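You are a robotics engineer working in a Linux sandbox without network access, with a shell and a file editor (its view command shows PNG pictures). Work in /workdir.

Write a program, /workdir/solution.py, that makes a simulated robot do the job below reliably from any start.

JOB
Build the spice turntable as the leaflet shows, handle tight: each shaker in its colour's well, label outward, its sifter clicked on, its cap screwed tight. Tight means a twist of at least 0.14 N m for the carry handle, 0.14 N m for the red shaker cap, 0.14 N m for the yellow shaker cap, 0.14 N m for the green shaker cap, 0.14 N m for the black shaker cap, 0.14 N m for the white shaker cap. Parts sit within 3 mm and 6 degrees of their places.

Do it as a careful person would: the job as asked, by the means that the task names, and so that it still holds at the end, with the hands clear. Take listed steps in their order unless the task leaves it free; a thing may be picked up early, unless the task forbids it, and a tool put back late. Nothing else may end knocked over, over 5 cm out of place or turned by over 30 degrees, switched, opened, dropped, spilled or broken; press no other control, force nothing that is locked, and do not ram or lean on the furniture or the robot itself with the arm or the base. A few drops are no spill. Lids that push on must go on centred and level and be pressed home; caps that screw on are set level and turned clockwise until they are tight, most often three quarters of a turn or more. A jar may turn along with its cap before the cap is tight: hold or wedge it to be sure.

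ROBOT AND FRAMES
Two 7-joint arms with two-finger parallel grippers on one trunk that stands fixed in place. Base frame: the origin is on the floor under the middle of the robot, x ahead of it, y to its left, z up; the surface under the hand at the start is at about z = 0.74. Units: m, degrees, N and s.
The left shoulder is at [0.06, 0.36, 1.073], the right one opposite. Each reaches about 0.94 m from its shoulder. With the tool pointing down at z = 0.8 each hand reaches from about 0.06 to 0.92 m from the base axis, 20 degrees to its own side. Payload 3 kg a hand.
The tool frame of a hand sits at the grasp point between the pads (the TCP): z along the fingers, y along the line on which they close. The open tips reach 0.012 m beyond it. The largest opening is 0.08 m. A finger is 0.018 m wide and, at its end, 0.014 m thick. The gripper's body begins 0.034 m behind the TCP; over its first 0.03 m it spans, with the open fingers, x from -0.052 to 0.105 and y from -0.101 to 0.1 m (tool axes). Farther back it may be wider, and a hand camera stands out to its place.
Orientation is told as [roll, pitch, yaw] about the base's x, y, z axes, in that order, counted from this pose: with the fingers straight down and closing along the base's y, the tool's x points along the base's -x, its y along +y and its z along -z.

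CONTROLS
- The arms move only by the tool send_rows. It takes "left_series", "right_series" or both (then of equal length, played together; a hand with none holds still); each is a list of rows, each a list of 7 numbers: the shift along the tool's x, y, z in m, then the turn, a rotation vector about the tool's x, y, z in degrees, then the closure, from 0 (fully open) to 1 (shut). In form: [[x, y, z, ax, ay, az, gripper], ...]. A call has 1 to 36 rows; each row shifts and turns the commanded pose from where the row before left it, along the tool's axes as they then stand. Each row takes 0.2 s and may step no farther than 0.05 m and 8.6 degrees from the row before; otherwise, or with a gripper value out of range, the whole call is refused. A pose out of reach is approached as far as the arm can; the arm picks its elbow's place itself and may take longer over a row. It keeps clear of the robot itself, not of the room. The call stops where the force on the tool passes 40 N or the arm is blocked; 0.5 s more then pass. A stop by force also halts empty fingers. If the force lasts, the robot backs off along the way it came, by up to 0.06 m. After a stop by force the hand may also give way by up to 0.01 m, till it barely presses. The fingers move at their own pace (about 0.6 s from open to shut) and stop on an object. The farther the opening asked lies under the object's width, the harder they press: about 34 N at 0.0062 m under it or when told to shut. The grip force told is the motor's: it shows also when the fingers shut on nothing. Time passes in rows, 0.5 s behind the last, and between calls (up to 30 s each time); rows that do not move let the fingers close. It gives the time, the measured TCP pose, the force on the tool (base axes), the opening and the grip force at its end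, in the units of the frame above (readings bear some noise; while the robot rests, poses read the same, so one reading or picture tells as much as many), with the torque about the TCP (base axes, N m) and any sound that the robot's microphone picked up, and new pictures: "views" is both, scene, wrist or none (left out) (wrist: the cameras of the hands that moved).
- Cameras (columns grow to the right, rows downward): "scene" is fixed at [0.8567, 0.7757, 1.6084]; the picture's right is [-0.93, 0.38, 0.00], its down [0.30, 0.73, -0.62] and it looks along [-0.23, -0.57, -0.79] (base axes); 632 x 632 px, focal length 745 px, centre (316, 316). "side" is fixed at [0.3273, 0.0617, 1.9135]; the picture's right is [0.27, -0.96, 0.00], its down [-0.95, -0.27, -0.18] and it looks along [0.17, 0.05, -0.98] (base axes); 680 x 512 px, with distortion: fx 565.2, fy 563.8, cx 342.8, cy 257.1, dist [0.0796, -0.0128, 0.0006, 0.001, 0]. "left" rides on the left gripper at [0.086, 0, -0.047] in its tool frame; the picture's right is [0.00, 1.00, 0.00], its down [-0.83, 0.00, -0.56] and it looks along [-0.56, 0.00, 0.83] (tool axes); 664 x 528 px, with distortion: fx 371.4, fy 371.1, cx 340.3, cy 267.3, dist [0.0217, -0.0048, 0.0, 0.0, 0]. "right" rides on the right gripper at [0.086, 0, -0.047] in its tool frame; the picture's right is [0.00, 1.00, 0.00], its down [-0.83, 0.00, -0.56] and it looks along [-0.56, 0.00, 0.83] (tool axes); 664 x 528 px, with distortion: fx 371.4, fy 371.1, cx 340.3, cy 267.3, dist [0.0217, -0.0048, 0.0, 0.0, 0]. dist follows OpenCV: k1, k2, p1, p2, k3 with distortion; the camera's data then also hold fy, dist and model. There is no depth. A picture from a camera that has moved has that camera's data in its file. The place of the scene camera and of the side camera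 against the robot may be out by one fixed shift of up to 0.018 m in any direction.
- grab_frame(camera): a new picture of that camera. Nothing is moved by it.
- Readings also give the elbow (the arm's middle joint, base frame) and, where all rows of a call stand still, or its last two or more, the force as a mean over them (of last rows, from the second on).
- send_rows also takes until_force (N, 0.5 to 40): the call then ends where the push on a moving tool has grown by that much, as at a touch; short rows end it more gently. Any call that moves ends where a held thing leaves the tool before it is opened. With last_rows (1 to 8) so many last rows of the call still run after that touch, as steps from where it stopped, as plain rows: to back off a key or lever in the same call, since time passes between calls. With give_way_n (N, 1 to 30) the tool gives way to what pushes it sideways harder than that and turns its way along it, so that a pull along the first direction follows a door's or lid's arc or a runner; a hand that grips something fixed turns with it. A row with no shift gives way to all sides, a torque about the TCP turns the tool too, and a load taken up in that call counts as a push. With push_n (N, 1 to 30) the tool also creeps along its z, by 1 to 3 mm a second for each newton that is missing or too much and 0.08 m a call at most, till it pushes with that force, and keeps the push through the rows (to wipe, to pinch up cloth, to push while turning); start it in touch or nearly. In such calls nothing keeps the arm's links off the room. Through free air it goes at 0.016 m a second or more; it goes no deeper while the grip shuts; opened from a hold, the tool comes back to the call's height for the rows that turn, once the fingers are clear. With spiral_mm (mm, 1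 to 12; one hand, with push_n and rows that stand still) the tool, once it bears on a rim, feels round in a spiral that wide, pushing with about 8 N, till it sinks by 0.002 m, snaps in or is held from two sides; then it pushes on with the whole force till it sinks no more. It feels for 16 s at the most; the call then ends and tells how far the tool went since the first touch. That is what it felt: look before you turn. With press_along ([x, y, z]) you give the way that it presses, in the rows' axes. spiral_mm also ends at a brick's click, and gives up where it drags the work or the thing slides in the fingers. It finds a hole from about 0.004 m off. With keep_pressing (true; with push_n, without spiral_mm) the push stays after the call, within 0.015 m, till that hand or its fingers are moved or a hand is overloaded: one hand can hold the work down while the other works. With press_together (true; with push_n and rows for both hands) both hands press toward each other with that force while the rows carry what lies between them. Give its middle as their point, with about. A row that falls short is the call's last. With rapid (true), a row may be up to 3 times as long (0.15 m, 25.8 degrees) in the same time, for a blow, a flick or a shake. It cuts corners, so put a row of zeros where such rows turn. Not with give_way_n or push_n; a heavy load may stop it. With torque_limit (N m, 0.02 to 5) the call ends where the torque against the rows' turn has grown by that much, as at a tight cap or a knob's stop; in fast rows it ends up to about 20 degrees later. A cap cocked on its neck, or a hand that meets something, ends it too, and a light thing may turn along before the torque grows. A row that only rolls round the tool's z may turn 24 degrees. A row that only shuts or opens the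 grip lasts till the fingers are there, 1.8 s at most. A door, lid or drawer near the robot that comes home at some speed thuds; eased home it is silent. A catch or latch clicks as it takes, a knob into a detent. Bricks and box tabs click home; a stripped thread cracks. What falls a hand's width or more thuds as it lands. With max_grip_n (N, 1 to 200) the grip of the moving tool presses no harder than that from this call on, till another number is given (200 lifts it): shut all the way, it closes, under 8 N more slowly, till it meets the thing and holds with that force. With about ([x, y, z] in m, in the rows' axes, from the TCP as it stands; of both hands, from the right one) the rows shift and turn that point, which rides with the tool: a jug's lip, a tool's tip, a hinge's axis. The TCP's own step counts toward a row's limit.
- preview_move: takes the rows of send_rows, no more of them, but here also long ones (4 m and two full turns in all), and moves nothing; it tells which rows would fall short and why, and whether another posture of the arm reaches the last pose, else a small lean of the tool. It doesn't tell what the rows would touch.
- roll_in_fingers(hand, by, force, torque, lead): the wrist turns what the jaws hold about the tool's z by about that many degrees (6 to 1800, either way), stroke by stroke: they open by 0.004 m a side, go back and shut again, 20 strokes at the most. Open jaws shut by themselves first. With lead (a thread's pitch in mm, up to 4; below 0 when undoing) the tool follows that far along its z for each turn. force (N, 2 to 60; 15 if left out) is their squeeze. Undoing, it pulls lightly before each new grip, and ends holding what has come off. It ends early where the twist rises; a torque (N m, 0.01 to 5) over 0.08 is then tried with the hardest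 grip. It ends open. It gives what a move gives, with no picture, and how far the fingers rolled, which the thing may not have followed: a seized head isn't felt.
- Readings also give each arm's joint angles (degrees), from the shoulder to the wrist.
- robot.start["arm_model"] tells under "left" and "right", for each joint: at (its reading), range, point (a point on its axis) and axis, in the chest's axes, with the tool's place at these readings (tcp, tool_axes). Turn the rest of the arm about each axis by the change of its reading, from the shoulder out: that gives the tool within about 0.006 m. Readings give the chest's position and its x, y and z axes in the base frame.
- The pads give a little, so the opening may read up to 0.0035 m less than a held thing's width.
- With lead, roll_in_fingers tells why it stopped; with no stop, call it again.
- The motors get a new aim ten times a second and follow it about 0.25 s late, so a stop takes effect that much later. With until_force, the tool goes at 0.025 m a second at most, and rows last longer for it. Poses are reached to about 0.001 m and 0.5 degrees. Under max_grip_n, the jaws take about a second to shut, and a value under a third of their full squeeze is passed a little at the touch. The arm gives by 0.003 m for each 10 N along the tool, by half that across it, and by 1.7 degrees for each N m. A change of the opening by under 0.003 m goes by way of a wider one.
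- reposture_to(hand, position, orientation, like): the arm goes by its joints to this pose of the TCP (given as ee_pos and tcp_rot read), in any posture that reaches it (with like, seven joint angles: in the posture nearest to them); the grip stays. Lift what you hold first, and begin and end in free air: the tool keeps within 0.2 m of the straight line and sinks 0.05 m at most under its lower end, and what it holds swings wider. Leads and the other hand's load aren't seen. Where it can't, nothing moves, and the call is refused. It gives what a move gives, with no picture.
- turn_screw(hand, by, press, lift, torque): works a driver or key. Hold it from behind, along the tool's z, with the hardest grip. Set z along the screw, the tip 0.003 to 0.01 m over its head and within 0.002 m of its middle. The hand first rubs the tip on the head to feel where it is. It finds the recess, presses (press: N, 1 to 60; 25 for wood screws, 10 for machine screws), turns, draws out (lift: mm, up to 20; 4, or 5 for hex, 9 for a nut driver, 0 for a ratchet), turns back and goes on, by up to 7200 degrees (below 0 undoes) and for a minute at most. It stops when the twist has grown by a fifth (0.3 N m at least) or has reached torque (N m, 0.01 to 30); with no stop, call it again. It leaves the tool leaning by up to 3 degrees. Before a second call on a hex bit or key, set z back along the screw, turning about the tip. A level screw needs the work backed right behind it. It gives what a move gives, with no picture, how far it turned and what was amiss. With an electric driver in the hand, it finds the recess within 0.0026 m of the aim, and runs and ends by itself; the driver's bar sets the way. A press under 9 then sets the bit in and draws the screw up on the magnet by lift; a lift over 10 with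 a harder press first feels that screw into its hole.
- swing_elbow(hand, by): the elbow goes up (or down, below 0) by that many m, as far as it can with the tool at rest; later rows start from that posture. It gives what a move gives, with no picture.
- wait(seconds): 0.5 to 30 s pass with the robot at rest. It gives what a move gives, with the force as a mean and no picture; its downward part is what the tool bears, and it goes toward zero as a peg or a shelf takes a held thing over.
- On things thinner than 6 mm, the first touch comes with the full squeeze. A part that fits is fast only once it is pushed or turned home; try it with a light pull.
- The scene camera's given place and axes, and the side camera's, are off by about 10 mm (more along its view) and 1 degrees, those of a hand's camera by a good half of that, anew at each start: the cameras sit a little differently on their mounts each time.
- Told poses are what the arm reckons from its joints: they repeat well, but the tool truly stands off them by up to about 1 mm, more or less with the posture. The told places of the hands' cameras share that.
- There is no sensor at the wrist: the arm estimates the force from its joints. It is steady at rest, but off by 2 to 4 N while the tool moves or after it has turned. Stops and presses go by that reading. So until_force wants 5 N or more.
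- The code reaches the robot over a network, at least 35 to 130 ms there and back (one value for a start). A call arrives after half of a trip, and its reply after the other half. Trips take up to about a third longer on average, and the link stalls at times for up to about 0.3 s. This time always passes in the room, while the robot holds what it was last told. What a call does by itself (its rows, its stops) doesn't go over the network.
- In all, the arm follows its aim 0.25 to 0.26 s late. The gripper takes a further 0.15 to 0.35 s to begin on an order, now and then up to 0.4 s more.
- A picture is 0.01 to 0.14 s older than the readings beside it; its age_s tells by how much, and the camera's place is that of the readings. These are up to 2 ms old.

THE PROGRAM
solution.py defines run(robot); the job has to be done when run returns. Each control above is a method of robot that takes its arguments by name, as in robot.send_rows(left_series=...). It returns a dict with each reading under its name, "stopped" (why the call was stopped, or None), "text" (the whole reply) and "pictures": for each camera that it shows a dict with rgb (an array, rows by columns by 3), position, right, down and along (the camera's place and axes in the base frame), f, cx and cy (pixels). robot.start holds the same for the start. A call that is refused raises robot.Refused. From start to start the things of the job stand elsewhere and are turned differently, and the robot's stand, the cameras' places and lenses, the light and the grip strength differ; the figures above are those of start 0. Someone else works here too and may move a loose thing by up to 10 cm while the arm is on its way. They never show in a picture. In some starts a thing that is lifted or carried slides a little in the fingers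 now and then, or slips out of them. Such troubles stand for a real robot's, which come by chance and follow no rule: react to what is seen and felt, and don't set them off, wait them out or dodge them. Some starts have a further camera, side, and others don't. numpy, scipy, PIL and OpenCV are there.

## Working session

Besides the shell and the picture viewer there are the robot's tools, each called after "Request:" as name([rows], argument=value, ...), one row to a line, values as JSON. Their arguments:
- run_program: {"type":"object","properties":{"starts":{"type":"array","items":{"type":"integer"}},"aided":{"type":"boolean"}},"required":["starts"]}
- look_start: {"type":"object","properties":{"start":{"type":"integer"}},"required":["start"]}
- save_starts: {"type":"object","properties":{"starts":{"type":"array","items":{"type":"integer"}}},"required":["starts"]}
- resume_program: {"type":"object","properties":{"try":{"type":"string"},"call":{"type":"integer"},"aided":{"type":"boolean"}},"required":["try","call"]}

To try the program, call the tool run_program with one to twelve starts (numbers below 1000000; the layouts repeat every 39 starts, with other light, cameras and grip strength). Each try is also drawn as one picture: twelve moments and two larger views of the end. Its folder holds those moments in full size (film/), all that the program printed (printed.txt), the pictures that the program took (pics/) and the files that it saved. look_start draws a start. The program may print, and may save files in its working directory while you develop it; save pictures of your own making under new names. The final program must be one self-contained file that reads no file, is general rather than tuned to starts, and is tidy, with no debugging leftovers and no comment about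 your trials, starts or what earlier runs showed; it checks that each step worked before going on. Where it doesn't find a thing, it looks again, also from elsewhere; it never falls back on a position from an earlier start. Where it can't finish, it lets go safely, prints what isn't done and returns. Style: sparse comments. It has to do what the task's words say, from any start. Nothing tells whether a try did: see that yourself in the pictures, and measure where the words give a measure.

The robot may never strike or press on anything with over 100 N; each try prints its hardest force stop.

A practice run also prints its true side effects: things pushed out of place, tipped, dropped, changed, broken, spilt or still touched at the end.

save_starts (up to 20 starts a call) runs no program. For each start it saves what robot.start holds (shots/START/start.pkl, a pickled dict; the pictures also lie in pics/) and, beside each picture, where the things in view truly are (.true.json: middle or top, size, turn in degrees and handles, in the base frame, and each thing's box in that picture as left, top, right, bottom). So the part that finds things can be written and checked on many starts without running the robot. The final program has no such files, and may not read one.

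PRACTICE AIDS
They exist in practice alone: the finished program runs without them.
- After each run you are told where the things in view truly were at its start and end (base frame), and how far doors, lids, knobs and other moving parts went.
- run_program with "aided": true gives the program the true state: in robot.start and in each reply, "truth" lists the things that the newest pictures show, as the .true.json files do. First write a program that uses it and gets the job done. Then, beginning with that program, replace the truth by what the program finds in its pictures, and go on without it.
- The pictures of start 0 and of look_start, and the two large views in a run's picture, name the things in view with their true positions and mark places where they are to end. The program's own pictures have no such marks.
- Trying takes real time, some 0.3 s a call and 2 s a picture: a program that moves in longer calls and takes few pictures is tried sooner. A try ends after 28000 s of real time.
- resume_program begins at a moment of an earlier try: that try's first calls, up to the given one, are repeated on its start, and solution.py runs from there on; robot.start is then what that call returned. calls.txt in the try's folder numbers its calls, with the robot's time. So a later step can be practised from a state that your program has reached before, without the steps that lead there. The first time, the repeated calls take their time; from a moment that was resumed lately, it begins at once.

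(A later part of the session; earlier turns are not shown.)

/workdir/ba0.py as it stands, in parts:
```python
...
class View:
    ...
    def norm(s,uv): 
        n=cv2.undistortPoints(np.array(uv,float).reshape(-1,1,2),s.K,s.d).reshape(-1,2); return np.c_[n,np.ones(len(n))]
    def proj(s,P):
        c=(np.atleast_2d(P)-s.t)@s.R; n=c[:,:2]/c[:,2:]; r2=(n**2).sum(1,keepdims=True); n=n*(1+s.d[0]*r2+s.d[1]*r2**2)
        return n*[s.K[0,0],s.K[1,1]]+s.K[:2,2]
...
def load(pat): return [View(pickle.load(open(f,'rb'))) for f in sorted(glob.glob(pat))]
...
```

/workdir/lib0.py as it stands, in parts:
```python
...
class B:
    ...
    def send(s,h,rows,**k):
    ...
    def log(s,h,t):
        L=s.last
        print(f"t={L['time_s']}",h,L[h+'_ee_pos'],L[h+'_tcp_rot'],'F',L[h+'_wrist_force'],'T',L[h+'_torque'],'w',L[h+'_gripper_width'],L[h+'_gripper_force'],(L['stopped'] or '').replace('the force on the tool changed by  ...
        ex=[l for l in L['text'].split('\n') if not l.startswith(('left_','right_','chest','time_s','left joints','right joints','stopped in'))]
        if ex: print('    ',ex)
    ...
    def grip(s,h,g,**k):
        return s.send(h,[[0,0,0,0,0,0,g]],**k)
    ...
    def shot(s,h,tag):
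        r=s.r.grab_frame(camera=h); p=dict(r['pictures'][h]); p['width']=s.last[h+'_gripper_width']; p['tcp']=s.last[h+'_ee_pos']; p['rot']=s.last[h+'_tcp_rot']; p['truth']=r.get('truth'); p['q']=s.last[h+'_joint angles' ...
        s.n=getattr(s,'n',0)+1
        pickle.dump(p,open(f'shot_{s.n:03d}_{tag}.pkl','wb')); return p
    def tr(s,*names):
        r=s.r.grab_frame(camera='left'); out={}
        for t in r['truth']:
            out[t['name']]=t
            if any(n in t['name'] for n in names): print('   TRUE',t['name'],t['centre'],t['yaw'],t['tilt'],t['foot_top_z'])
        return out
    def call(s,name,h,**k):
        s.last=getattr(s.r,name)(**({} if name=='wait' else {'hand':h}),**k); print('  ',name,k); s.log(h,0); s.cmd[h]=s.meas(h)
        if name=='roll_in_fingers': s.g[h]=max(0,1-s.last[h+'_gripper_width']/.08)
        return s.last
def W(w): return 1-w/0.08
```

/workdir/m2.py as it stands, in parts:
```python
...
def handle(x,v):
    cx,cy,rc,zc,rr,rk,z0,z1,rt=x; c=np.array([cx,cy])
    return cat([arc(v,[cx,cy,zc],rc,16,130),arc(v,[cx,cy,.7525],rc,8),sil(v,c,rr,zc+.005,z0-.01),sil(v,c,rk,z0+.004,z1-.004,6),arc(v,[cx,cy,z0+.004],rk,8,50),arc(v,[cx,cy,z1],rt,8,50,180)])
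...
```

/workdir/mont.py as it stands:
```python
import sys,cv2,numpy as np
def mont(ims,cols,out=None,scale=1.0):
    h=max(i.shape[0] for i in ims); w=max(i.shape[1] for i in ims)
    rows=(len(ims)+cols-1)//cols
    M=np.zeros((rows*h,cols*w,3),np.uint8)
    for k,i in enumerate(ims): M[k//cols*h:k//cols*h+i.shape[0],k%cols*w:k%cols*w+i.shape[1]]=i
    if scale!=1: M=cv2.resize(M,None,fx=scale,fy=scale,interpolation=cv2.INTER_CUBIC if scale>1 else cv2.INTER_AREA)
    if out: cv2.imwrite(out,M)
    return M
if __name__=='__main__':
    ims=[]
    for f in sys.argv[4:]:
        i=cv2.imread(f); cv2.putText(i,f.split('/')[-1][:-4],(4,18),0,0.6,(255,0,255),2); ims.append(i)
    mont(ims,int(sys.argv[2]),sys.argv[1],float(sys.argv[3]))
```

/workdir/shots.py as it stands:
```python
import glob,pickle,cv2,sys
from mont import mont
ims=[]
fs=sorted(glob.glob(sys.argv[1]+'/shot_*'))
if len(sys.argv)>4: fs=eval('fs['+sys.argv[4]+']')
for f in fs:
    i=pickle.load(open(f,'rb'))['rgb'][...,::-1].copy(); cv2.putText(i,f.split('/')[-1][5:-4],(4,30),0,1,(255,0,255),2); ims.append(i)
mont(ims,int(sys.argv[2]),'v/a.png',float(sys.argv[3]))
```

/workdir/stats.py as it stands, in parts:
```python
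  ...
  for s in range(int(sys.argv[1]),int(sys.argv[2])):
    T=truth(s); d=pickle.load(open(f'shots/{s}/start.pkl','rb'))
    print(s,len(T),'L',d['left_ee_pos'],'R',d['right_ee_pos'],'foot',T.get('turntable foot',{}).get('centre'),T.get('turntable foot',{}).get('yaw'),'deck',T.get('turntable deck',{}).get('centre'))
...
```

Request:
resume_program(try="008_start0", call=179, aided=true)

```text
start 0: the program ran to its end; ended at 426 s after 62 calls; force stops 0; side effects: none; picture: runs/011_start0/film.png
truly, at the start (base frame, m): turntable foot middle [0.69, 0.12, 0.784], turned -90.0 degrees; bearing ring middle [0.706, 0.27, 0.756], turned 61.0 degrees; turntable deck middle [0.668, 0.475, 0.766], turned -122.0 degrees; chili shaker middle [0.46, 0.032, 0.781], turned 119.0 degrees; mustard shaker middle [0.744, -0.063, 0.793], turned -4.0 degrees; dill shaker middle [0.455, -0.239, 0.785], turned -54.0 degrees; pepper shaker middle [0.594, 0.286, 0.793], turned -28.0 degrees; garlic shaker middle [0.462, 0.207, 0.781], turned 112.0 degrees; red sifter middle [0.406, 0.095, 0.744], turned 83.0 degrees; red shaker cap middle [0.563, 0.051, 0.762], turned -168.0 degrees; yellow sifter middle [0.335, -0.006, 0.744], turned -1.0 degrees; yellow shaker cap middle [0.625, -0.275, 0.757], turned -149.0 degrees; green sifter middle [0.665, -0.013, 0.756], turned -28.0 degrees; green shaker cap middle [0.769, -0.293, 0.75], turned 42.0 degrees; black sifter middle [0.693, -0.224, 0.756], turned -90.0 degrees; black shaker cap middle [0.602, -0.179, 0.762], turned -23.0 degrees
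truly, at the end (base frame, m): turntable foot middle [0.69, 0.12, 0.784], turned -90.0 degrees; turntable deck middle [0.69, 0.12, 0.793], turned -114.0 degrees; chili shaker middle [0.633, 0.145, 0.827], turned -114.0 degrees; mustard shaker middle [0.744, -0.063, 0.793], turned -4.0 degrees; dill shaker middle [0.455, -0.238, 0.785], turned -54.0 degrees; pepper shaker middle [0.75, 0.133, 0.827], turned 102.0 degrees; garlic shaker middle [0.697, 0.182, 0.827], turned 174.0 degrees; red shaker cap middle [0.633, 0.145, 0.864], turned -79.0 degrees; yellow sifter middle [0.335, -0.006, 0.744], turned -1.0 degrees; yellow shaker cap middle [0.625, -0.276, 0.757], turned -148.0 degrees; green sifter middle [0.665, -0.013, 0.756], turned -28.0 degrees; green shaker cap middle [0.769, -0.293, 0.75], turned 42.0 degrees; black sifter middle [0.693, -0.224, 0.756], turned -90.0 degrees; black shaker cap middle [0.602, -0.179, 0.762], turned -23.0 degrees; white sifter middle [0.451, -0.035, 0.744], turned -121.0 degrees; white shaker cap middle [0.768, -0.184, 0.762], turned -80.0 degrees
.6906, 0.1204, 0.9101] [-0.1, 0.0, 54.1] F [0.5, 0.2, 0.8] T [0.04, 0.09, 0.04] w 0.031 20.0 
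t=420.5 left [0.6907, 0.1204, 0.9101] [-0.1, 0.0, 52.0] F [0.9, -1.4, 0.8] T [0.1, 0.17, -0.02] w 0.031 20.3 
t=421.3 left [0.6907, 0.1204, 0.9101] [-0.1, 0.0, 50.3] F [0.8, -0.5, 1.0] T [0.05, 0.09, 0.0] w 0.031 20.2 
t=422.1 left [0.6907, 0.1203, 0.9101] [-0.1, 0.0, 48.0] F [0.8, -1.8, 1.1] T [0.21, 0.09, 0.02] w 0.031 20.2 
t=423.0 left [0.6907, 0.1203, 0.9101] [-0.1, 0.0, 46.1] F [-0.7, -2.5, 0.5] T [0.28, -0.08, 0.07] w 0.031 19.9 
t=423.8 left [0.6907, 0.1203, 0.9101] [-0.1, 0.0, 44.3] F [-0.8, -1.3, 0.3] T [0.16, -0.1, 0.11] w 0.031 20.4 
   TRUE turntable foot [0.69, 0.12, 0.784] -90.0 0 [0.752, 0.815]
   TRUE turntable deck [0.69, 0.12, 0.793] -114.0 0 [0.779, 0.807]
t=425.2 left [0.6907, 0.1203, 0.9101] [-0.1, 0.0, 44.3] F [-0.5, -1.4, 0.4] T [0.18, -0.09, 0.1] w 0.0497 0.1 
t=426.2 left [0.6903, 0.1205, 0.97] [-0.1, 0.0, 44.2] F [1.3, 1.4, -1.1] T [-0.07, 0.02, 0.09] w 0.0497 0.2 
.......................................................................................................................................................................................................................................................................................................................................................................................................................................................................................................................................................................................................................................................................................................................................................................................................................................................................................................................................................................................................................................................................................................................................................................................................................................................................................................................................................................................................................................................................................................................................................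.....
```

```bash
cd /workdir; cut -c1-230 runs/011_start0/printed.txt | head -60 | grep -v '\.\.\.\.'; python3 shots.py runs/011_start0 4 0.6 ':3]+fs[-1:'
```

```text
t=354.9 left [0.6906, 0.1198, 0.9138] [0.0, 0.0, 60.0] F [-0.4, -0.2, 1.5] T [-0.12, -0.03, 0.1] w 0.031 18.6 stopped in row 1 (left hand): TOUCH
t=356.9 left [0.6907, 0.1199, 0.9135] [-0.2, -0.1, -30.2] F [0.9, -3.4, 3.5] T [0.27, 0.17, 0.3] w 0.031 19.0 
t=358.8 left [0.6904, 0.1198, 0.9132] [-0.1, -0.2, -119.9] F [1.3, -1.7, 3.1] T [0.36, 0.31, 0.46] w 0.031 17.9 
t=360.6 left [0.6903, 0.1199, 0.913] [0.0, 0.1, 150.1] F [1.7, -2.5, 1.4] T [0.5, 0.27, 0.34] w 0.031 18.4 
   TRUE turntable foot [0.69, 0.12, 0.784] -90.0 0 [0.752, 0.815]
   TRUE turntable deck [0.69, 0.119, 0.793] -114.0 0 [0.779, 0.807]
t=362.1 left [0.6899, 0.1207, 0.9135] [-0.1, 0.1, 150.2] F [2.5, -1.0, 2.5] T [0.49, 0.28, 0.29] w 0.0439 0.0 
t=365.3 left [0.6902, 0.1208, 0.9132] [0.1, 0.1, 60.2] F [1.7, 0.9, 0.7] T [-0.1, 0.21, 0.24] w 0.0439 0.0 
t=366.9 left [0.6908, 0.1205, 0.9131] [0.2, 0.2, 60.2] F [2.1, 0.6, 0.4] T [-0.11, 0.21, 0.2] w 0.031 19.4 
t=368.8 left [0.691, 0.1194, 0.9128] [-0.1, -0.2, -30.1] F [1.8, -2.1, 5.1] T [0.27, 0.13, 0.24] w 0.031 19.9 
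t=370.8 left [0.6899, 0.1192, 0.9125] [0.0, -0.1, -120.0] F [0.5, -2.0, 4.7] T [0.4, 0.08, 0.37] w 0.031 19.4 
t=372.7 left [0.6899, 0.1203, 0.9123] [0.0, -0.1, 149.8] F [-2.3, -1.1, 3.0] T [0.45, 0.28, 0.4] w 0.031 19.3 
   TRUE turntable foot [0.69, 0.12, 0.784] -90.0 0 [0.752, 0.815]
   TRUE turntable deck [0.69, 0.119, 0.793] -114.0 0 [0.779, 0.807]
t=374.0 left [0.6903, 0.1208, 0.9124] [0.0, 0.0, 150.1] F [1.0, -1.0, 1.2] T [0.42, 0.19, 0.34] w 0.0439 0.0 
t=377.0 left [0.6904, 0.1203, 0.9131] [-0.2, 0.3, 60.6] F [0.1, 1.6, 0.2] T [-0.11, 0.01, 0.06] w 0.0439 0.1 
t=378.5 left [0.6906, 0.1205, 0.9129] [-0.1, 0.2, 59.9] F [1.9, 1.6, 0.5] T [-0.21, 0.17, 0.03] w 0.031 19.9 
t=380.7 left [0.6907, 0.1199, 0.9127] [-0.1, -0.2, -29.8] F [4.3, -4.0, 3.4] T [0.45, 0.31, 0.17] w 0.031 20.0 
t=383.3 left [0.6904, 0.1197, 0.9123] [0.1, -0.2, -120.1] F [1.1, -2.6, 5.3] T [0.33, 0.2, 0.27] w 0.031 20.2 
t=385.9 left [0.6902, 0.1204, 0.9122] [0.1, 0.0, 149.9] F [1.3, 0.7, 2.8] T [0.3, 0.29, 0.23] w 0.031 19.9 
   TRUE turntable foot [0.69, 0.12, 0.784] -90.0 0 [0.752, 0.815]
   TRUE turntable deck [0.69, 0.119, 0.793] -114.0 0 [0.779, 0.807]
t=387.8 left [0.6902, 0.1204, 0.9122] [0.1, 0.1, 150.0] F [2.0, 1.7, 2.1] T [0.32, 0.29, 0.28] w 0.0439 0.1 
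t=390.8 left [0.6903, 0.1211, 0.9119] [-0.2, 0.1, 60.3] F [0.4, 0.2, 1.1] T [0.0, 0.02, 0.06] w 0.0439 0.1 
t=392.4 left [0.6905, 0.1204, 0.912] [-0.2, 0.1, 60.0] F [0.5, -0.6, -0.3] T [0.08, 0.04, 0.08] w 0.031 19.5 
t=394.4 left [0.6906, 0.1201, 0.9117] [-0.2, -0.1, -30.0] F [2.9, -3.6, 1.2] T [0.26, 0.13, 0.07] w 0.031 19.4 
t=396.6 left [0.6902, 0.1199, 0.9115] [0.0, -0.1, -120.0] F [0.5, -2.2, 3.8] T [0.27, 0.12, 0.18] w 0.031 19.1 
t=398.8 left [0.6901, 0.1202, 0.9112] [0.0, -0.2, 149.9] F [0.9, 0.4, 3.7] T [0.3, 0.14, 0.33] w 0.031 19.8 
   TRUE turntable foot [0.69, 0.12, 0.784] -90.0 0 [0.752, 0.815]
   TRUE turntable deck [0.69, 0.12, 0.793] -114.0 0 [0.779, 0.807]
t=400.3 left [0.6901, 0.1202, 0.9112] [0.0, -0.2, 150.0] F [1.0, 0.3, 4.0] T [0.35, 0.15, 0.35] w 0.0439 0.1 
t=403.4 left [0.6903, 0.1197, 0.9118] [0.0, -0.1, 60.3] F [-0.5, 0.4, -0.1] T [-0.12, -0.09, -0.02] w 0.0439 0.1 
t=404.8 left [0.6905, 0.1202, 0.9116] [-0.1, -0.1, 60.2] F [-0.5, 0.8, -0.3] T [-0.1, -0.06, 0.1] w 0.031 20.3 
t=407.0 left [0.6906, 0.1199, 0.9113] [-0.1, -0.2, -30.1] F [1.1, -4.2, 4.0] T [0.42, 0.12, 0.16] w 0.031 20.1 
t=408.9 left [0.6902, 0.1198, 0.9111] [-0.1, -0.1, -120.0] F [0.9, -3.0, 6.1] T [0.38, 0.14, 0.34] w 0.031 20.5 
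t=410.7 left [0.6901, 0.1204, 0.9108] [-0.1, -0.1, 150.0] F [2.0, -1.0, 3.6] T [0.51, 0.35, 0.28] w 0.031 19.7 
   TRUE turntable foot [0.69, 0.12, 0.784] -90.0 0 [0.752, 0.815]
   TRUE turntable deck [0.69, 0.12, 0.793] -114.0 0 [0.779, 0.807]
t=412.5 left [0.6901, 0.1204, 0.9108] [-0.1, -0.1, 150.1] F [2.6, 0.0, 3.2] T [0.52, 0.36, 0.31] w 0.0439 0.0 
t=415.5 left [0.6905, 0.1206, 0.9101] [-0.1, 0.0, 60.6] F [0.3, 0.2, 1.9] T [-0.08, 0.09, 0.03] w 0.0439 0.0 
t=417.2 left [0.6906, 0.1204, 0.9101] [-0.1, 0.0, 60.3] F [0.7, 0.3, 1.1] T [0.02, 0.12, 0.07] w 0.031 20.0 
t=418.0 left [0.6906, 0.1203, 0.9101] [-0.1, 0.0, 58.2] F [1.6, 1.5, 0.7] T [-0.03, 0.19, 0.04] w 0.031 20.1 
t=418.8 left [0.6906, 0.1203, 0.9101] [-0.1, 0.0, 56.3] F [1.1, 0.6, 0.7] T [0.05, 0.11, 0.07] w 0.031 20.3 
t=419.6 left [0.6906, 0.1204, 0.9101] [-0.1, 0.0, 54.1] F [0.5, 0.2, 0.8] T [0.04, 0.09, 0.04] w 0.031 20.0 
t=420.5 left [0.6907, 0.1204, 0.9101] [-0.1, 0.0, 52.0] F [0.9, -1.4, 0.8] T [0.1, 0.17, -0.02] w 0.031 20.3 
t=421.3 left [0.6907, 0.1204, 0.9101] [-0.1, 0.0, 50.3] F [0.8, -0.5, 1.0] T [0.05, 0.09, 0.0] w 0.031 20.2 
t=422.1 left [0.6907, 0.1203, 0.9101] [-0.1, 0.0, 48.0] F [0.8, -1.8, 1.1] T [0.21, 0.09, 0.02] w 0.031 20.2 
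t=423.0 left [0.6907, 0.1203, 0.9101] [-0.1, 0.0, 46.1] F [-0.7, -2.5, 0.5] T [0.28, -0.08, 0.07] w 0.031 19.9 
t=423.8 left [0.6907, 0.1203, 0.9101] [-0.1, 0.0, 44.3] F [-0.8, -1.3, 0.3] T [0.16, -0.1, 0.11] w 0.031 20.4 
   TRUE turntable foot [0.69, 0.12, 0.784] -90.0 0 [0.752, 0.815]
   TRUE turntable deck [0.69, 0.12, 0.793] -114.0 0 [0.779, 0.807]
t=425.2 left [0.6907, 0.1203, 0.9101] [-0.1, 0.0, 44.3] F [-0.5, -1.4, 0.4] T [0.18, -0.09, 0.1] w 0.0497 0.1 
t=426.2 left [0.6903, 0.1205, 0.97] [-0.1, 0.0, 44.2] F [1.3, 1.4, -1.1] T [-0.07, 0.02, 0.09] w 0.0497 0.2 
```

```bash
cd /workdir; cat lib0.py - > solution.py <<'E'
def wrap(a,c=0,p=360): return (a-c+p/2)%p-p/2+c
def run(robot):
    b=B(robot); h='left'; log=b.log; mute=lambda *a:None
    b.log=mute
    def steps(n,d):
        o=[]
        for i in range(n):
            r=b.send(h,[[0,0,0,0,0,d,b.g[h]]]); o.append(f"{r['left_tcp_rot'][2]:.0f}:{r['left_torque'][2]}"+r.get('heard',''))
        print(' '.join(o))
    for i in range(6):
        r=b.send(h,[[0,0,0.00002,0,0,6,1]]*8,torque_limit=.2); log(h,0)
        if r['stopped']: break
    steps(14,2); b.tr('foot','deck')
    b.grip(h,W(.044)); steps(3,-20); steps(14,2)
    b.log=log
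    for t in (.2,.3,.4):
        b.call('roll_in_fingers',h,by=40,force=20,torque=t,lead=1); b.tr('foot')
    b.log=mute
    b.grip(h,1,max_grip_n=200); steps(20,2); b.tr('foot','deck')
E

```

```text
(no output)
```

Request:
resume_program(try="011_start0", call=237, aided=true)

```text
start 0: the program ran to its end; ended at 508 s after 63 calls; force stops 0; side effects: caddy post is still touched; picture: runs/012_start0/film.png
truly, at the start (base frame, m): turntable foot middle [0.69, 0.12, 0.784], turned -90.0 degrees; bearing ring middle [0.706, 0.27, 0.756], turned 61.0 degrees; turntable deck middle [0.668, 0.475, 0.766], turned -122.0 degrees; chili shaker middle [0.46, 0.032, 0.781], turned 119.0 degrees; mustard shaker middle [0.744, -0.063, 0.793], turned -4.0 degrees; dill shaker middle [0.455, -0.239, 0.785], turned -54.0 degrees; pepper shaker middle [0.594, 0.286, 0.793], turned -28.0 degrees; garlic shaker middle [0.462, 0.207, 0.781], turned 112.0 degrees; red sifter middle [0.406, 0.095, 0.744], turned 83.0 degrees; red shaker cap middle [0.563, 0.051, 0.762], turned -168.0 degrees; yellow sifter middle [0.335, -0.006, 0.744], turned -1.0 degrees; yellow shaker cap middle [0.625, -0.275, 0.757], turned -149.0 degrees; green sifter middle [0.665, -0.013, 0.756], turned -28.0 degrees; green shaker cap middle [0.769, -0.293, 0.75], turned 42.0 degrees; black sifter middle [0.693, -0.224, 0.756], turned -90.0 degrees; black shaker cap middle [0.602, -0.179, 0.762], turned -23.0 degrees
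truly, at the end (base frame, m): turntable foot middle [0.69, 0.12, 0.784], turned -91.0 degrees; turntable deck middle [0.69, 0.12, 0.793], turned -115.0 degrees; chili shaker middle [0.634, 0.146, 0.827], turned -115.0 degrees; mustard shaker middle [0.744, -0.063, 0.793], turned -4.0 degrees; dill shaker middle [0.462, -0.231, 0.781], turned -53.0 degrees; pepper shaker middle [0.75, 0.132, 0.827], turned 102.0 degrees; garlic shaker middle [0.698, 0.182, 0.827], turned 174.0 degrees; red shaker cap middle [0.634, 0.146, 0.864], turned -80.0 degrees; yellow sifter middle [0.335, -0.006, 0.744], turned -1.0 degrees; yellow shaker cap middle [0.625, -0.276, 0.757], turned -148.0 degrees; green sifter middle [0.665, -0.013, 0.756], turned -28.0 degrees; green shaker cap middle [0.769, -0.293, 0.75], turned 42.0 degrees; black sifter middle [0.693, -0.224, 0.756], turned -90.0 degrees; black shaker cap middle [0.602, -0.179, 0.762], turned -23.0 degrees; white sifter middle [0.451, -0.035, 0.744], turned -121.0 degrees; white shaker cap middle [0.768, -0.184, 0.762], turned -80.0 degrees
t=426.0 left [0.6907, 0.1201, 0.9102] [-0.1, 0.0, -3.9] F [1.0, 2.1, 1.2] T [0.0, 0.13, -0.05] w 0.031 19.6 
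t=427.4 left [0.6907, 0.12, 0.9101] [-0.1, 0.0, -17.5] F [3.0, 0.3, -1.3] T [0.09, 0.27, 0.02] w 0.031 20.1 stopped in row 4 (left hand): the torque grew by the amount asked
-19:0.27 -21:0.25 -23:0.29 -25:0.29 -27:0.29 -29:0.35 -31:0.34 -33:0.32 -35:0.37 -37:0.48 -39:0.45 -41:0.34 -43:0.33 -45:0.25
   TRUE turntable foot [0.69, 0.12, 0.784] -90.0 0 [0.752, 0.815]
   TRUE turntable deck [0.69, 0.12, 0.793] -114.0 0 [0.779, 0.807]
-25:0.11 -5:0.08 15:0.16
13:0.13 11:0.1 9:0.12 7:0.1 5:0.11 3:0.13 1:0.1 -1:0.09 -3:0.08 -5:0.1 -7:0.06 -9:0.07 -12:0.08 -13:0.09
   roll_in_fingers {'by': 40, 'force': 20, 'torque': 0.2, 'lead': 1}
t=467.2 left [0.691, 0.1199, 0.9104] [-0.3, 0.0, -16.6] F [1.3, -2.1, -2.0] T [0.18, 0.25, 0.11] w 0.0479 0.1 the twist at the wrist rose to the torque asked for
     ['fingers rolled: 1.0', 'strokes: 2', 'stopped: the twist at the wrist rose to the torque asked for']
   TRUE turntable foot [0.69, 0.12, 0.784] -90.0 0 [0.752, 0.815]
   roll_in_fingers {'by': 40, 'force': 20, 'torque': 0.3, 'lead': 1}
t=482.2 left [0.6907, 0.1198, 0.911] [-0.2, 0.1, -36.2] F [1.6, -2.2, -0.4] T [0.23, 0.17, 0.03] w 0.0479 0.1 the twist at the wrist rose to the torque asked for
     ['fingers rolled: 11.0', 'strokes: 2', 'stopped: the twist at the wrist rose to the torque asked for']
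   TRUE turntable foot [0.69, 0.12, 0.784] -90.0 0 [0.752, 0.815]
   roll_in_fingers {'by': 40, 'force': 20, 'torque': 0.4, 'lead': 1}
t=489.7 left [0.6906, 0.1197, 0.911] [-0.1, 0.1, -76.5] F [2.2, -1.4, 1.3] T [0.22, 0.26, 0.16] w 0.0479 0.0 
     ['fingers rolled: 40.0', 'strokes: 1']
   TRUE turntable foot [0.69, 0.12, 0.784] -90.0 0 [0.752, 0.815]
-77:0.67 -80:0.56 -82:0.61 -84:0.47 -86:0.53 -88:0.62 -90:0.72 -92:0.66 -94:0.58 -96:0.55 -98:0.56 -100:0.52 -102:0.57 -104:0.51 -106:0.52 -108:0.64 -109:0.68 -112:0.66 -114:0.59 -116:0.54
   TRUE turntable foot [0.69, 0.12, 0.784] -91.0 0 [0.752, 0.815]
   TRUE turntable deck [0.69, 0.12, 0.793] -115.0 0 [0.779, 0.807]
```

View /workdir/v/a.png

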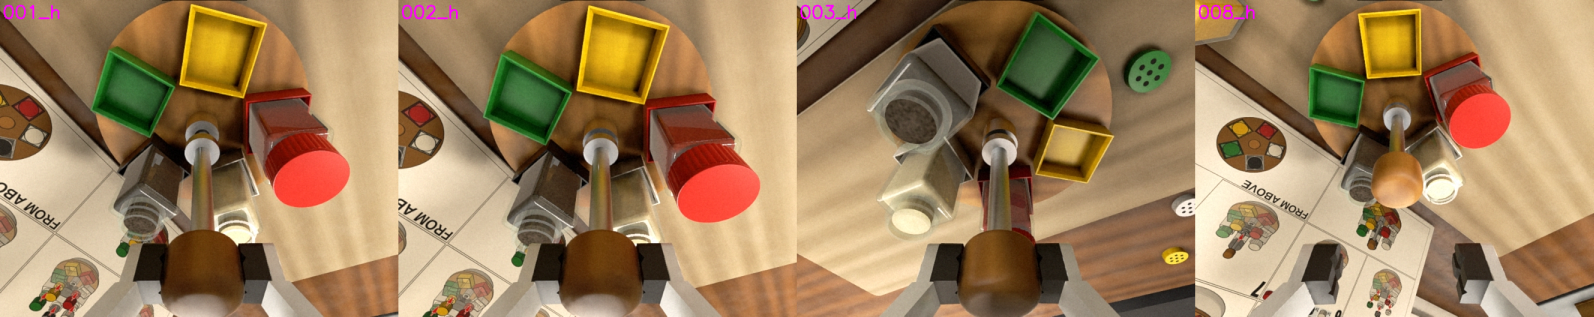

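```bash
cd /workdir; cat > m3.py <<'E'
from meas import *
ims=[]
for s in range(20):
    d=pickle.load(open(f'shots/{s}/start.pkl','rb')); v=View(d['pictures']['side'])
    X,Y=np.meshgrid(np.arange(1.1,.25,-.003),np.arange(.78,-.48,-.003),indexing='ij')
    u=v.proj(np.c_[X.ravel(),Y.ravel(),X.ravel()*0+.752]).astype(np.float32).reshape(*X.shape,2)
    im=cv2.remap(v.rgb[...,::-1],u[...,0],u[...,1],cv2.INTER_LINEAR); im=(255*(im/255)**.7).astype(np.uint8); cv2.putText(im,str(s),(4,24),0,.8,(255,0,255),2); ims.append(im)
mont(ims,4,'v/a.png')
E
python3 m3.py
```

```text
(no output)
```

View /workdir/v/a.png

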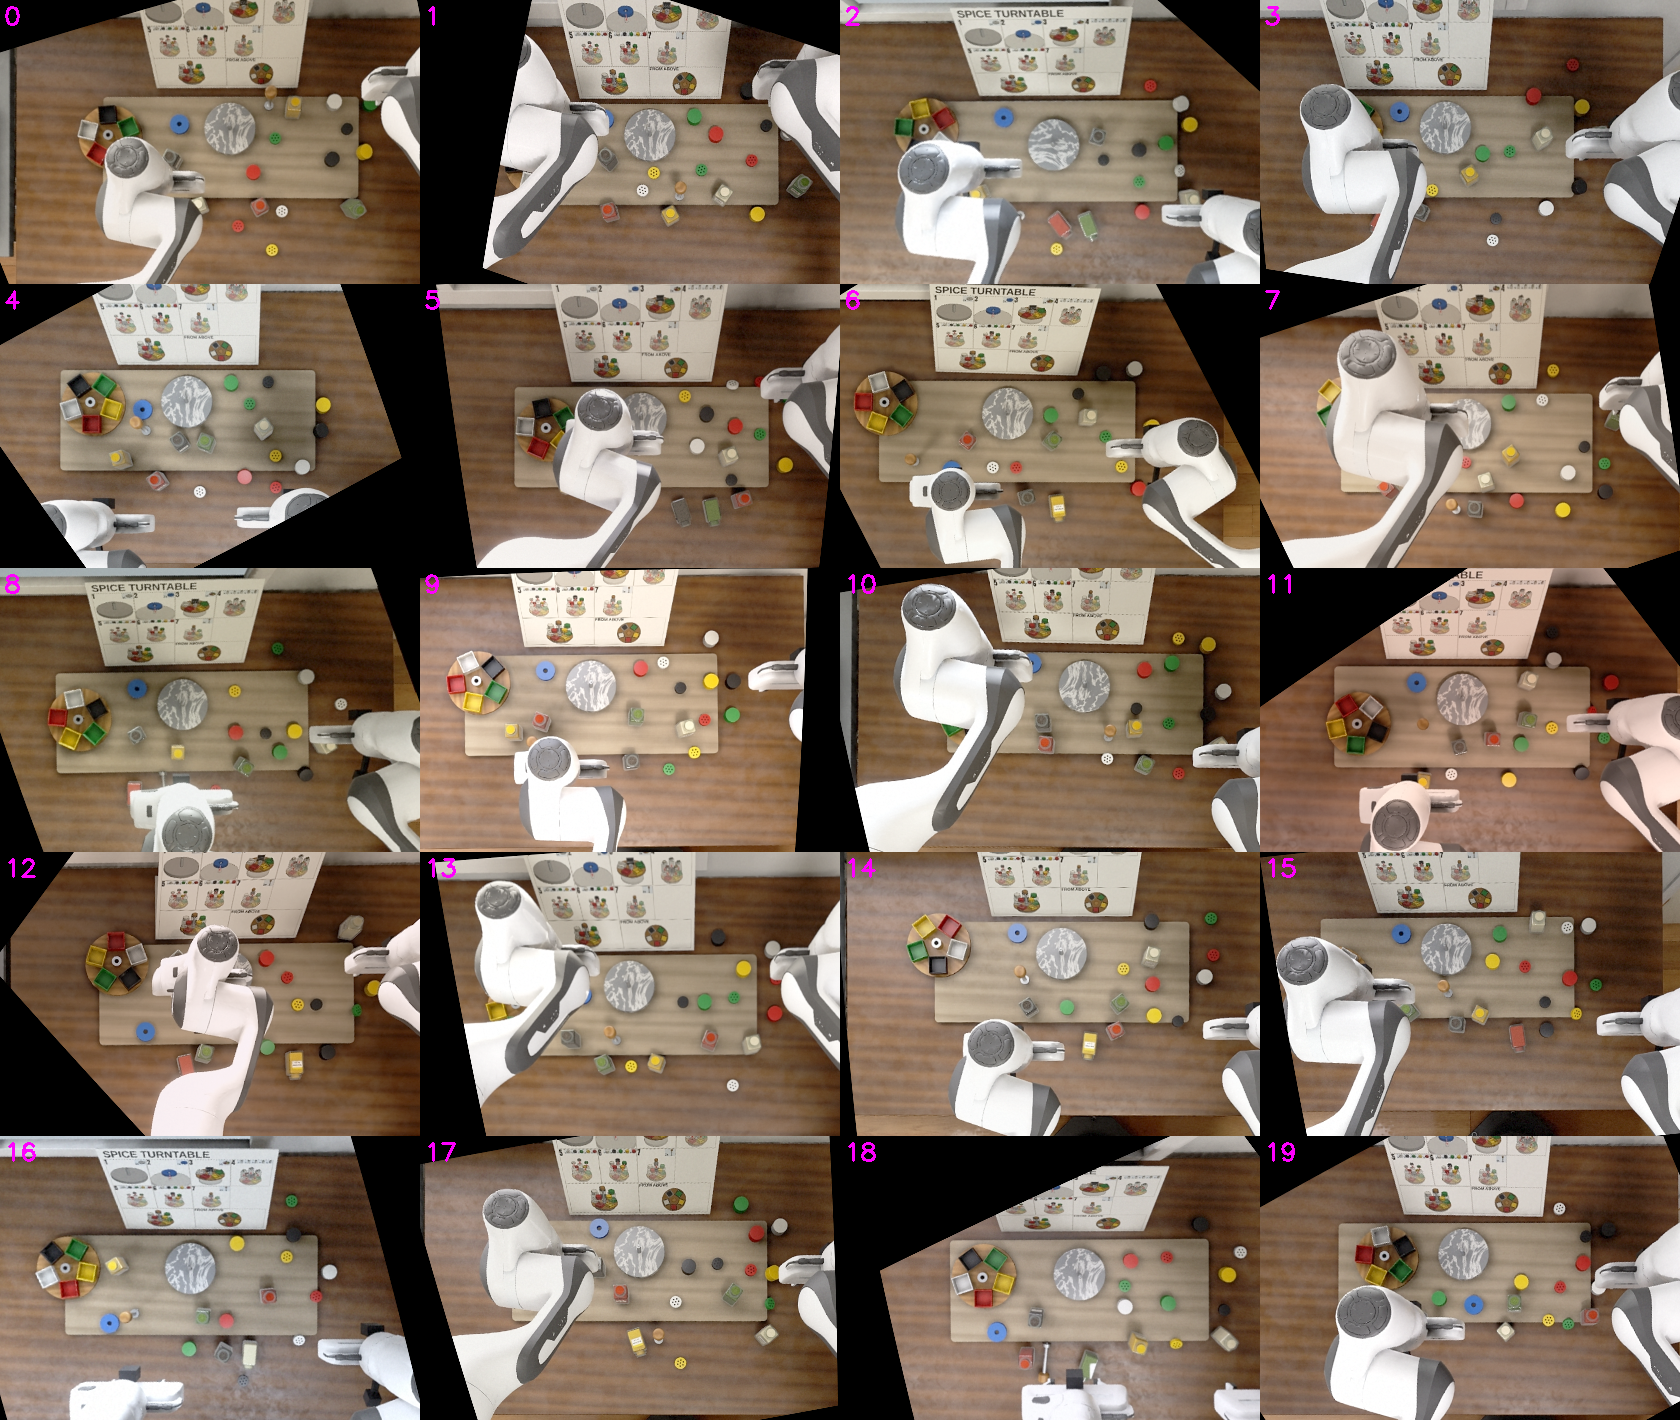

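```bash
cd /workdir; mkdir -p src; cat > src/a_base.py <<'E'
"""Builds the spice turntable: ring, deck, shakers, sifters, caps, handle."""
from collections import namedtuple

import cv2
import numpy as np
from scipy.optimize import least_squares
from scipy.spatial.transform import Rotation

X, Y, Z = np.eye(3)
DOWN = np.diag([-1.0, 1.0, -1.0])


class Trouble(Exception):
    """A step did not work; the caller may try it again."""


# ---------------------------------------------------------------- geometry

def unit(v):
    return v / np.maximum(np.linalg.norm(v, axis=-1, keepdims=True), 1e-12)


def wrap(angle, middle=0.0, period=360.0):
    return (angle - middle + period / 2) % period - period / 2 + middle


def heading(v):
    return np.degrees(np.arctan2(v[1], v[0]))


def toward(angle):
    a = np.radians(angle)
    return np.stack([np.cos(a), np.sin(a), np.zeros_like(a)], -1)


def turn(degrees_about):
    return cv2.Rodrigues(np.radians(np.asarray(degrees_about, float)))[0]


def lean_of(axis):
    """The rotation vector, in degrees, that tips the vertical onto axis."""
    hinge = np.array([-axis[1], axis[0], 0.0])
    size = np.linalg.norm(hinge)
    return (hinge / size if size > 1e-9 else X) * np.degrees(np.arctan2(size, axis[2]))


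def at(xy, z):
    return np.array([xy[0], xy[1], z])


def apart(a, b):
    return float(np.hypot(a[0] - b[0], a[1] - b[1]))


class Pose:
    def __init__(self, p=(0.0, 0.0, 0.0), R=np.eye(3)):
        self.p, self.R = np.array(p, float), np.array(R, float)

    def __matmul__(self, other):
        return Pose(self.p + self.R @ other.p, self.R @ other.R)

    def inverse(self):
        return Pose(-self.p @ self.R, self.R.T)

    def out(self, points):
        return points @ self.R.T + self.p

    def into(self, points):
        return (points - self.p) @ self.R

    def shifted(self, by):
        return Pose(self.p + by, self.R)

    def at_height(self, z):
        return Pose(at(self.p, z), self.R)

    @property
    def axis(self):
        return self.R[:, 2]

    @property
    def tilt(self):
        return float(np.linalg.norm(lean_of(self.axis)))

    @property
    def yaw(self):
        return heading(turn(-lean_of(self.axis)) @ self.R[:, 0])


def tool_axes(yaw, pitch=0.0):
    return turn(Z * yaw) @ turn(Y * pitch) @ DOWN


E
cat > src/b_hand.py <<'E'
# ---------------------------------------------------------------- the hands

FULL_OPENING = 0.08
LENS = np.array([0.086, 0.0, -0.047])
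GAZE = np.array([-0.562, 0.0, 0.827])


class Hand:
    """One arm, moved through tool poses; it keeps track of the commanded pose."""

    def __init__(self, robot, name):
        self.robot, self.name = robot, name
        self.side = 1 if name == "left" else -1
        self.shoulder = np.add(robot.start["chest position"], [0.06, 0.36 * self.side, 0.0])
        self.note(robot.start)
        self.aim, self.opening = self.pose, self.width
        self.mount = np.zeros(6)

    def note(self, reply):
        def read(key):
            return np.array(reply[f"{self.name}_{key}"], float)
        axes = Rotation.from_euler("xyz", read("tcp_rot"), degrees=True).as_matrix()
        self.pose = Pose(read("ee_pos"), axes @ DOWN)
        self.force, self.torque = read("wrist_force"), read("torque")
        self.width = float(read("gripper_width"))
        self.stopped, self.text = reply.get("stopped") or "", reply["text"]

    def swivel(self, pose):
        """The tool's yaw, counted from the middle of the last joint's range."""
        yaw = Pose(pose.p, pose.R @ DOWN).yaw
        return wrap(yaw - self.easy_yaw(pose.p))

    def easy_yaw(self, p):
        return heading(p - self.shoulder) - 45.0 * self.side

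    def wrist(self, pose):
        flange = pose.p - 0.207 * pose.axis
        out = flange - self.shoulder
        return flange - 0.088 * unit(out - (out @ pose.axis) * pose.axis)

    def reaches(self, pose, spare=0.0):
        stretch = np.linalg.norm(self.wrist(pose) - self.shoulder)
        return 0.24 < stretch < 0.708 - spare and abs(self.swivel(pose)) < 155

    def between(self, a, b, step, angle):
        """Poses from a to b, turning the way round that the last joint allows."""
        yaws = [self.swivel(e) + self.easy_yaw(e.p) for e in (a, b)]
        leans = [lean_of(-e.axis) for e in (a, b)]
        sweep = np.hypot(yaws[1] - yaws[0], np.linalg.norm(leans[1] - leans[0]))
        count = int(max(np.linalg.norm(b.p - a.p) / step, sweep / angle)) + 1
        while True:
            poses = [Pose(a.p + (b.p - a.p) * t,
                          turn(leans[0] + (leans[1] - leans[0]) * t)
                          @ tool_axes(yaws[0] + (yaws[1] - yaws[0]) * t))
                     for t in np.linspace(0, 1, count + 1)]
            least = min(np.trace(p.R.T @ q.R) for p, q in zip(poses, poses[1:]))
            if least >= 1 + 2 * np.cos(np.radians(angle)):
                return poses[1:]
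            count += 1

    def rows(self, path, step, angle):
        """Rows for a path of poses and finger openings."""
        rows, here, opening = [], self.aim, self.opening
        for stop in path:
            if isinstance(stop, Pose):
                poses = self.between(here, stop, step, angle)
            else:
                poses, opening = [here], stop
            for pose in poses:
                change = here.inverse() @ pose
                spin = Rotation.from_matrix(change.R).as_rotvec(degrees=True)
                closure = np.clip(1 - opening / FULL_OPENING, 0, 1)
                rows.append([round(float(v), 6) for v in (*change.p, *spin, closure)])
                here = pose
        return rows, here, opening

    def can_follow(self, *path):
        rows = self.rows(path, 0.4, 60.0)[0]
        try:
            reply = self.robot.preview_move(**{self.name + "_series": rows})
        except self.robot.Refused:
            return False
        return "every row is in reach" in reply["text"]

    def move(self, *path, step=0.045, angle=8.4, touching=False, **options):
        rows, end, self.opening = self.rows(path, step, angle)
        for first in range(0, len(rows), 36):
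            series = {self.name + "_series": rows[first:first + 36]}
            self.note(self.robot.send_rows(**series, **options))
            if self.stopped:
                break
        miss = end.inverse() @ self.pose
        spin = Rotation.from_matrix(miss.R).as_rotvec(degrees=True)
        if self.stopped or np.linalg.norm(miss.p) > 0.002 or np.linalg.norm(spin) > 1.0:
            self.aim = self.pose
        else:
            self.aim = end if touching else end @ Pose(miss.p / 3, turn(spin / 3))
        return not self.stopped

    def viewpoint(self, target, yaw, pitch, distance):
        R = tool_axes(yaw, pitch)
        return Pose(target - R @ (LENS + GAZE * distance), R)


E
cat src/a_base.py src/b_hand.py - > solution.py <<'E'
import pickle,time
def run(robot):
    t0=time.time()
    L,R=Hand(robot,'left'),Hand(robot,'right'); S=[]; T={t['name']:t for t in robot.start['truth']}
    def go(h,*p):
        h.move(*p,step=.08,angle=16,rapid=True)
        if h.stopped or 'reach' in h.text: print(len(S),h.stopped,[l for l in h.text.split('\n') if 'reach' in l])
    def shot(h,tag):
        r=robot.grab_frame(camera=h.name); p=dict(r['pictures'][h.name]); p.update(tag=tag,hand=h.name,width=h.width,truth=r['truth']); S.append(p)
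        for t in r['truth']: T[t['name']]=t
    def cam(p,yaw,pitch):
        A=tool_axes(yaw,pitch); return Pose(np.array(p)-A@LENS,A)
    park=lambda h: Pose([.36,.56*h.side,1.05],tool_axes(20*h.side))
    go(R,park(R))
    for x,y,pi in ((.47,.54,30),(.62,.54,14),(.62,.32,14),(.47,.32,30),(.47,.10,30),(.60,.10,12)):
        go(L,cam([x,y,1.10],0,pi)); shot(L,'survey')
    f=at(T['turntable foot']['centre'],.77); az=heading(f-L.shoulder)
    for yaw,pi,d in ((0,-8,.28),(85,8,.26),(-80,25,.27),(-165,22,.27)):
        go(L,L.viewpoint(f,az+yaw,pi,d)); shot(L,'cal')
    go(L,park(L))
    for x,y,pi in ((.47,-.32,30),(.62,-.32,14),(.62,-.11,14),(.47,-.11,30)):
        go(R,cam([x,y,1.10],0,pi)); shot(R,'survey')
    for p,yaw,pi in (((.52,.05,1.04),25,0),((.66,-.08,1.04),85,0),((.58,.03,1.08),140,25)):
        go(R,cam(p,yaw,pi)); shot(R,'cal')
    go(R,park(R))
    for c in ('scene','side'):
        if c in robot.start['pictures']:
            p=dict(robot.grab_frame(camera=c)['pictures'][c]); p.update(tag=c,hand=c); S.append(p)
    pickle.dump((S,T),open('survey.pkl','wb'))
    print('real',round(t0%10000),round(time.time()-t0),len(T))
E
df -h /workdir | tail -1; du -sh runs
```

```text
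/dev/vda        252G  1.8G   80G   3% /
223M	runs
```

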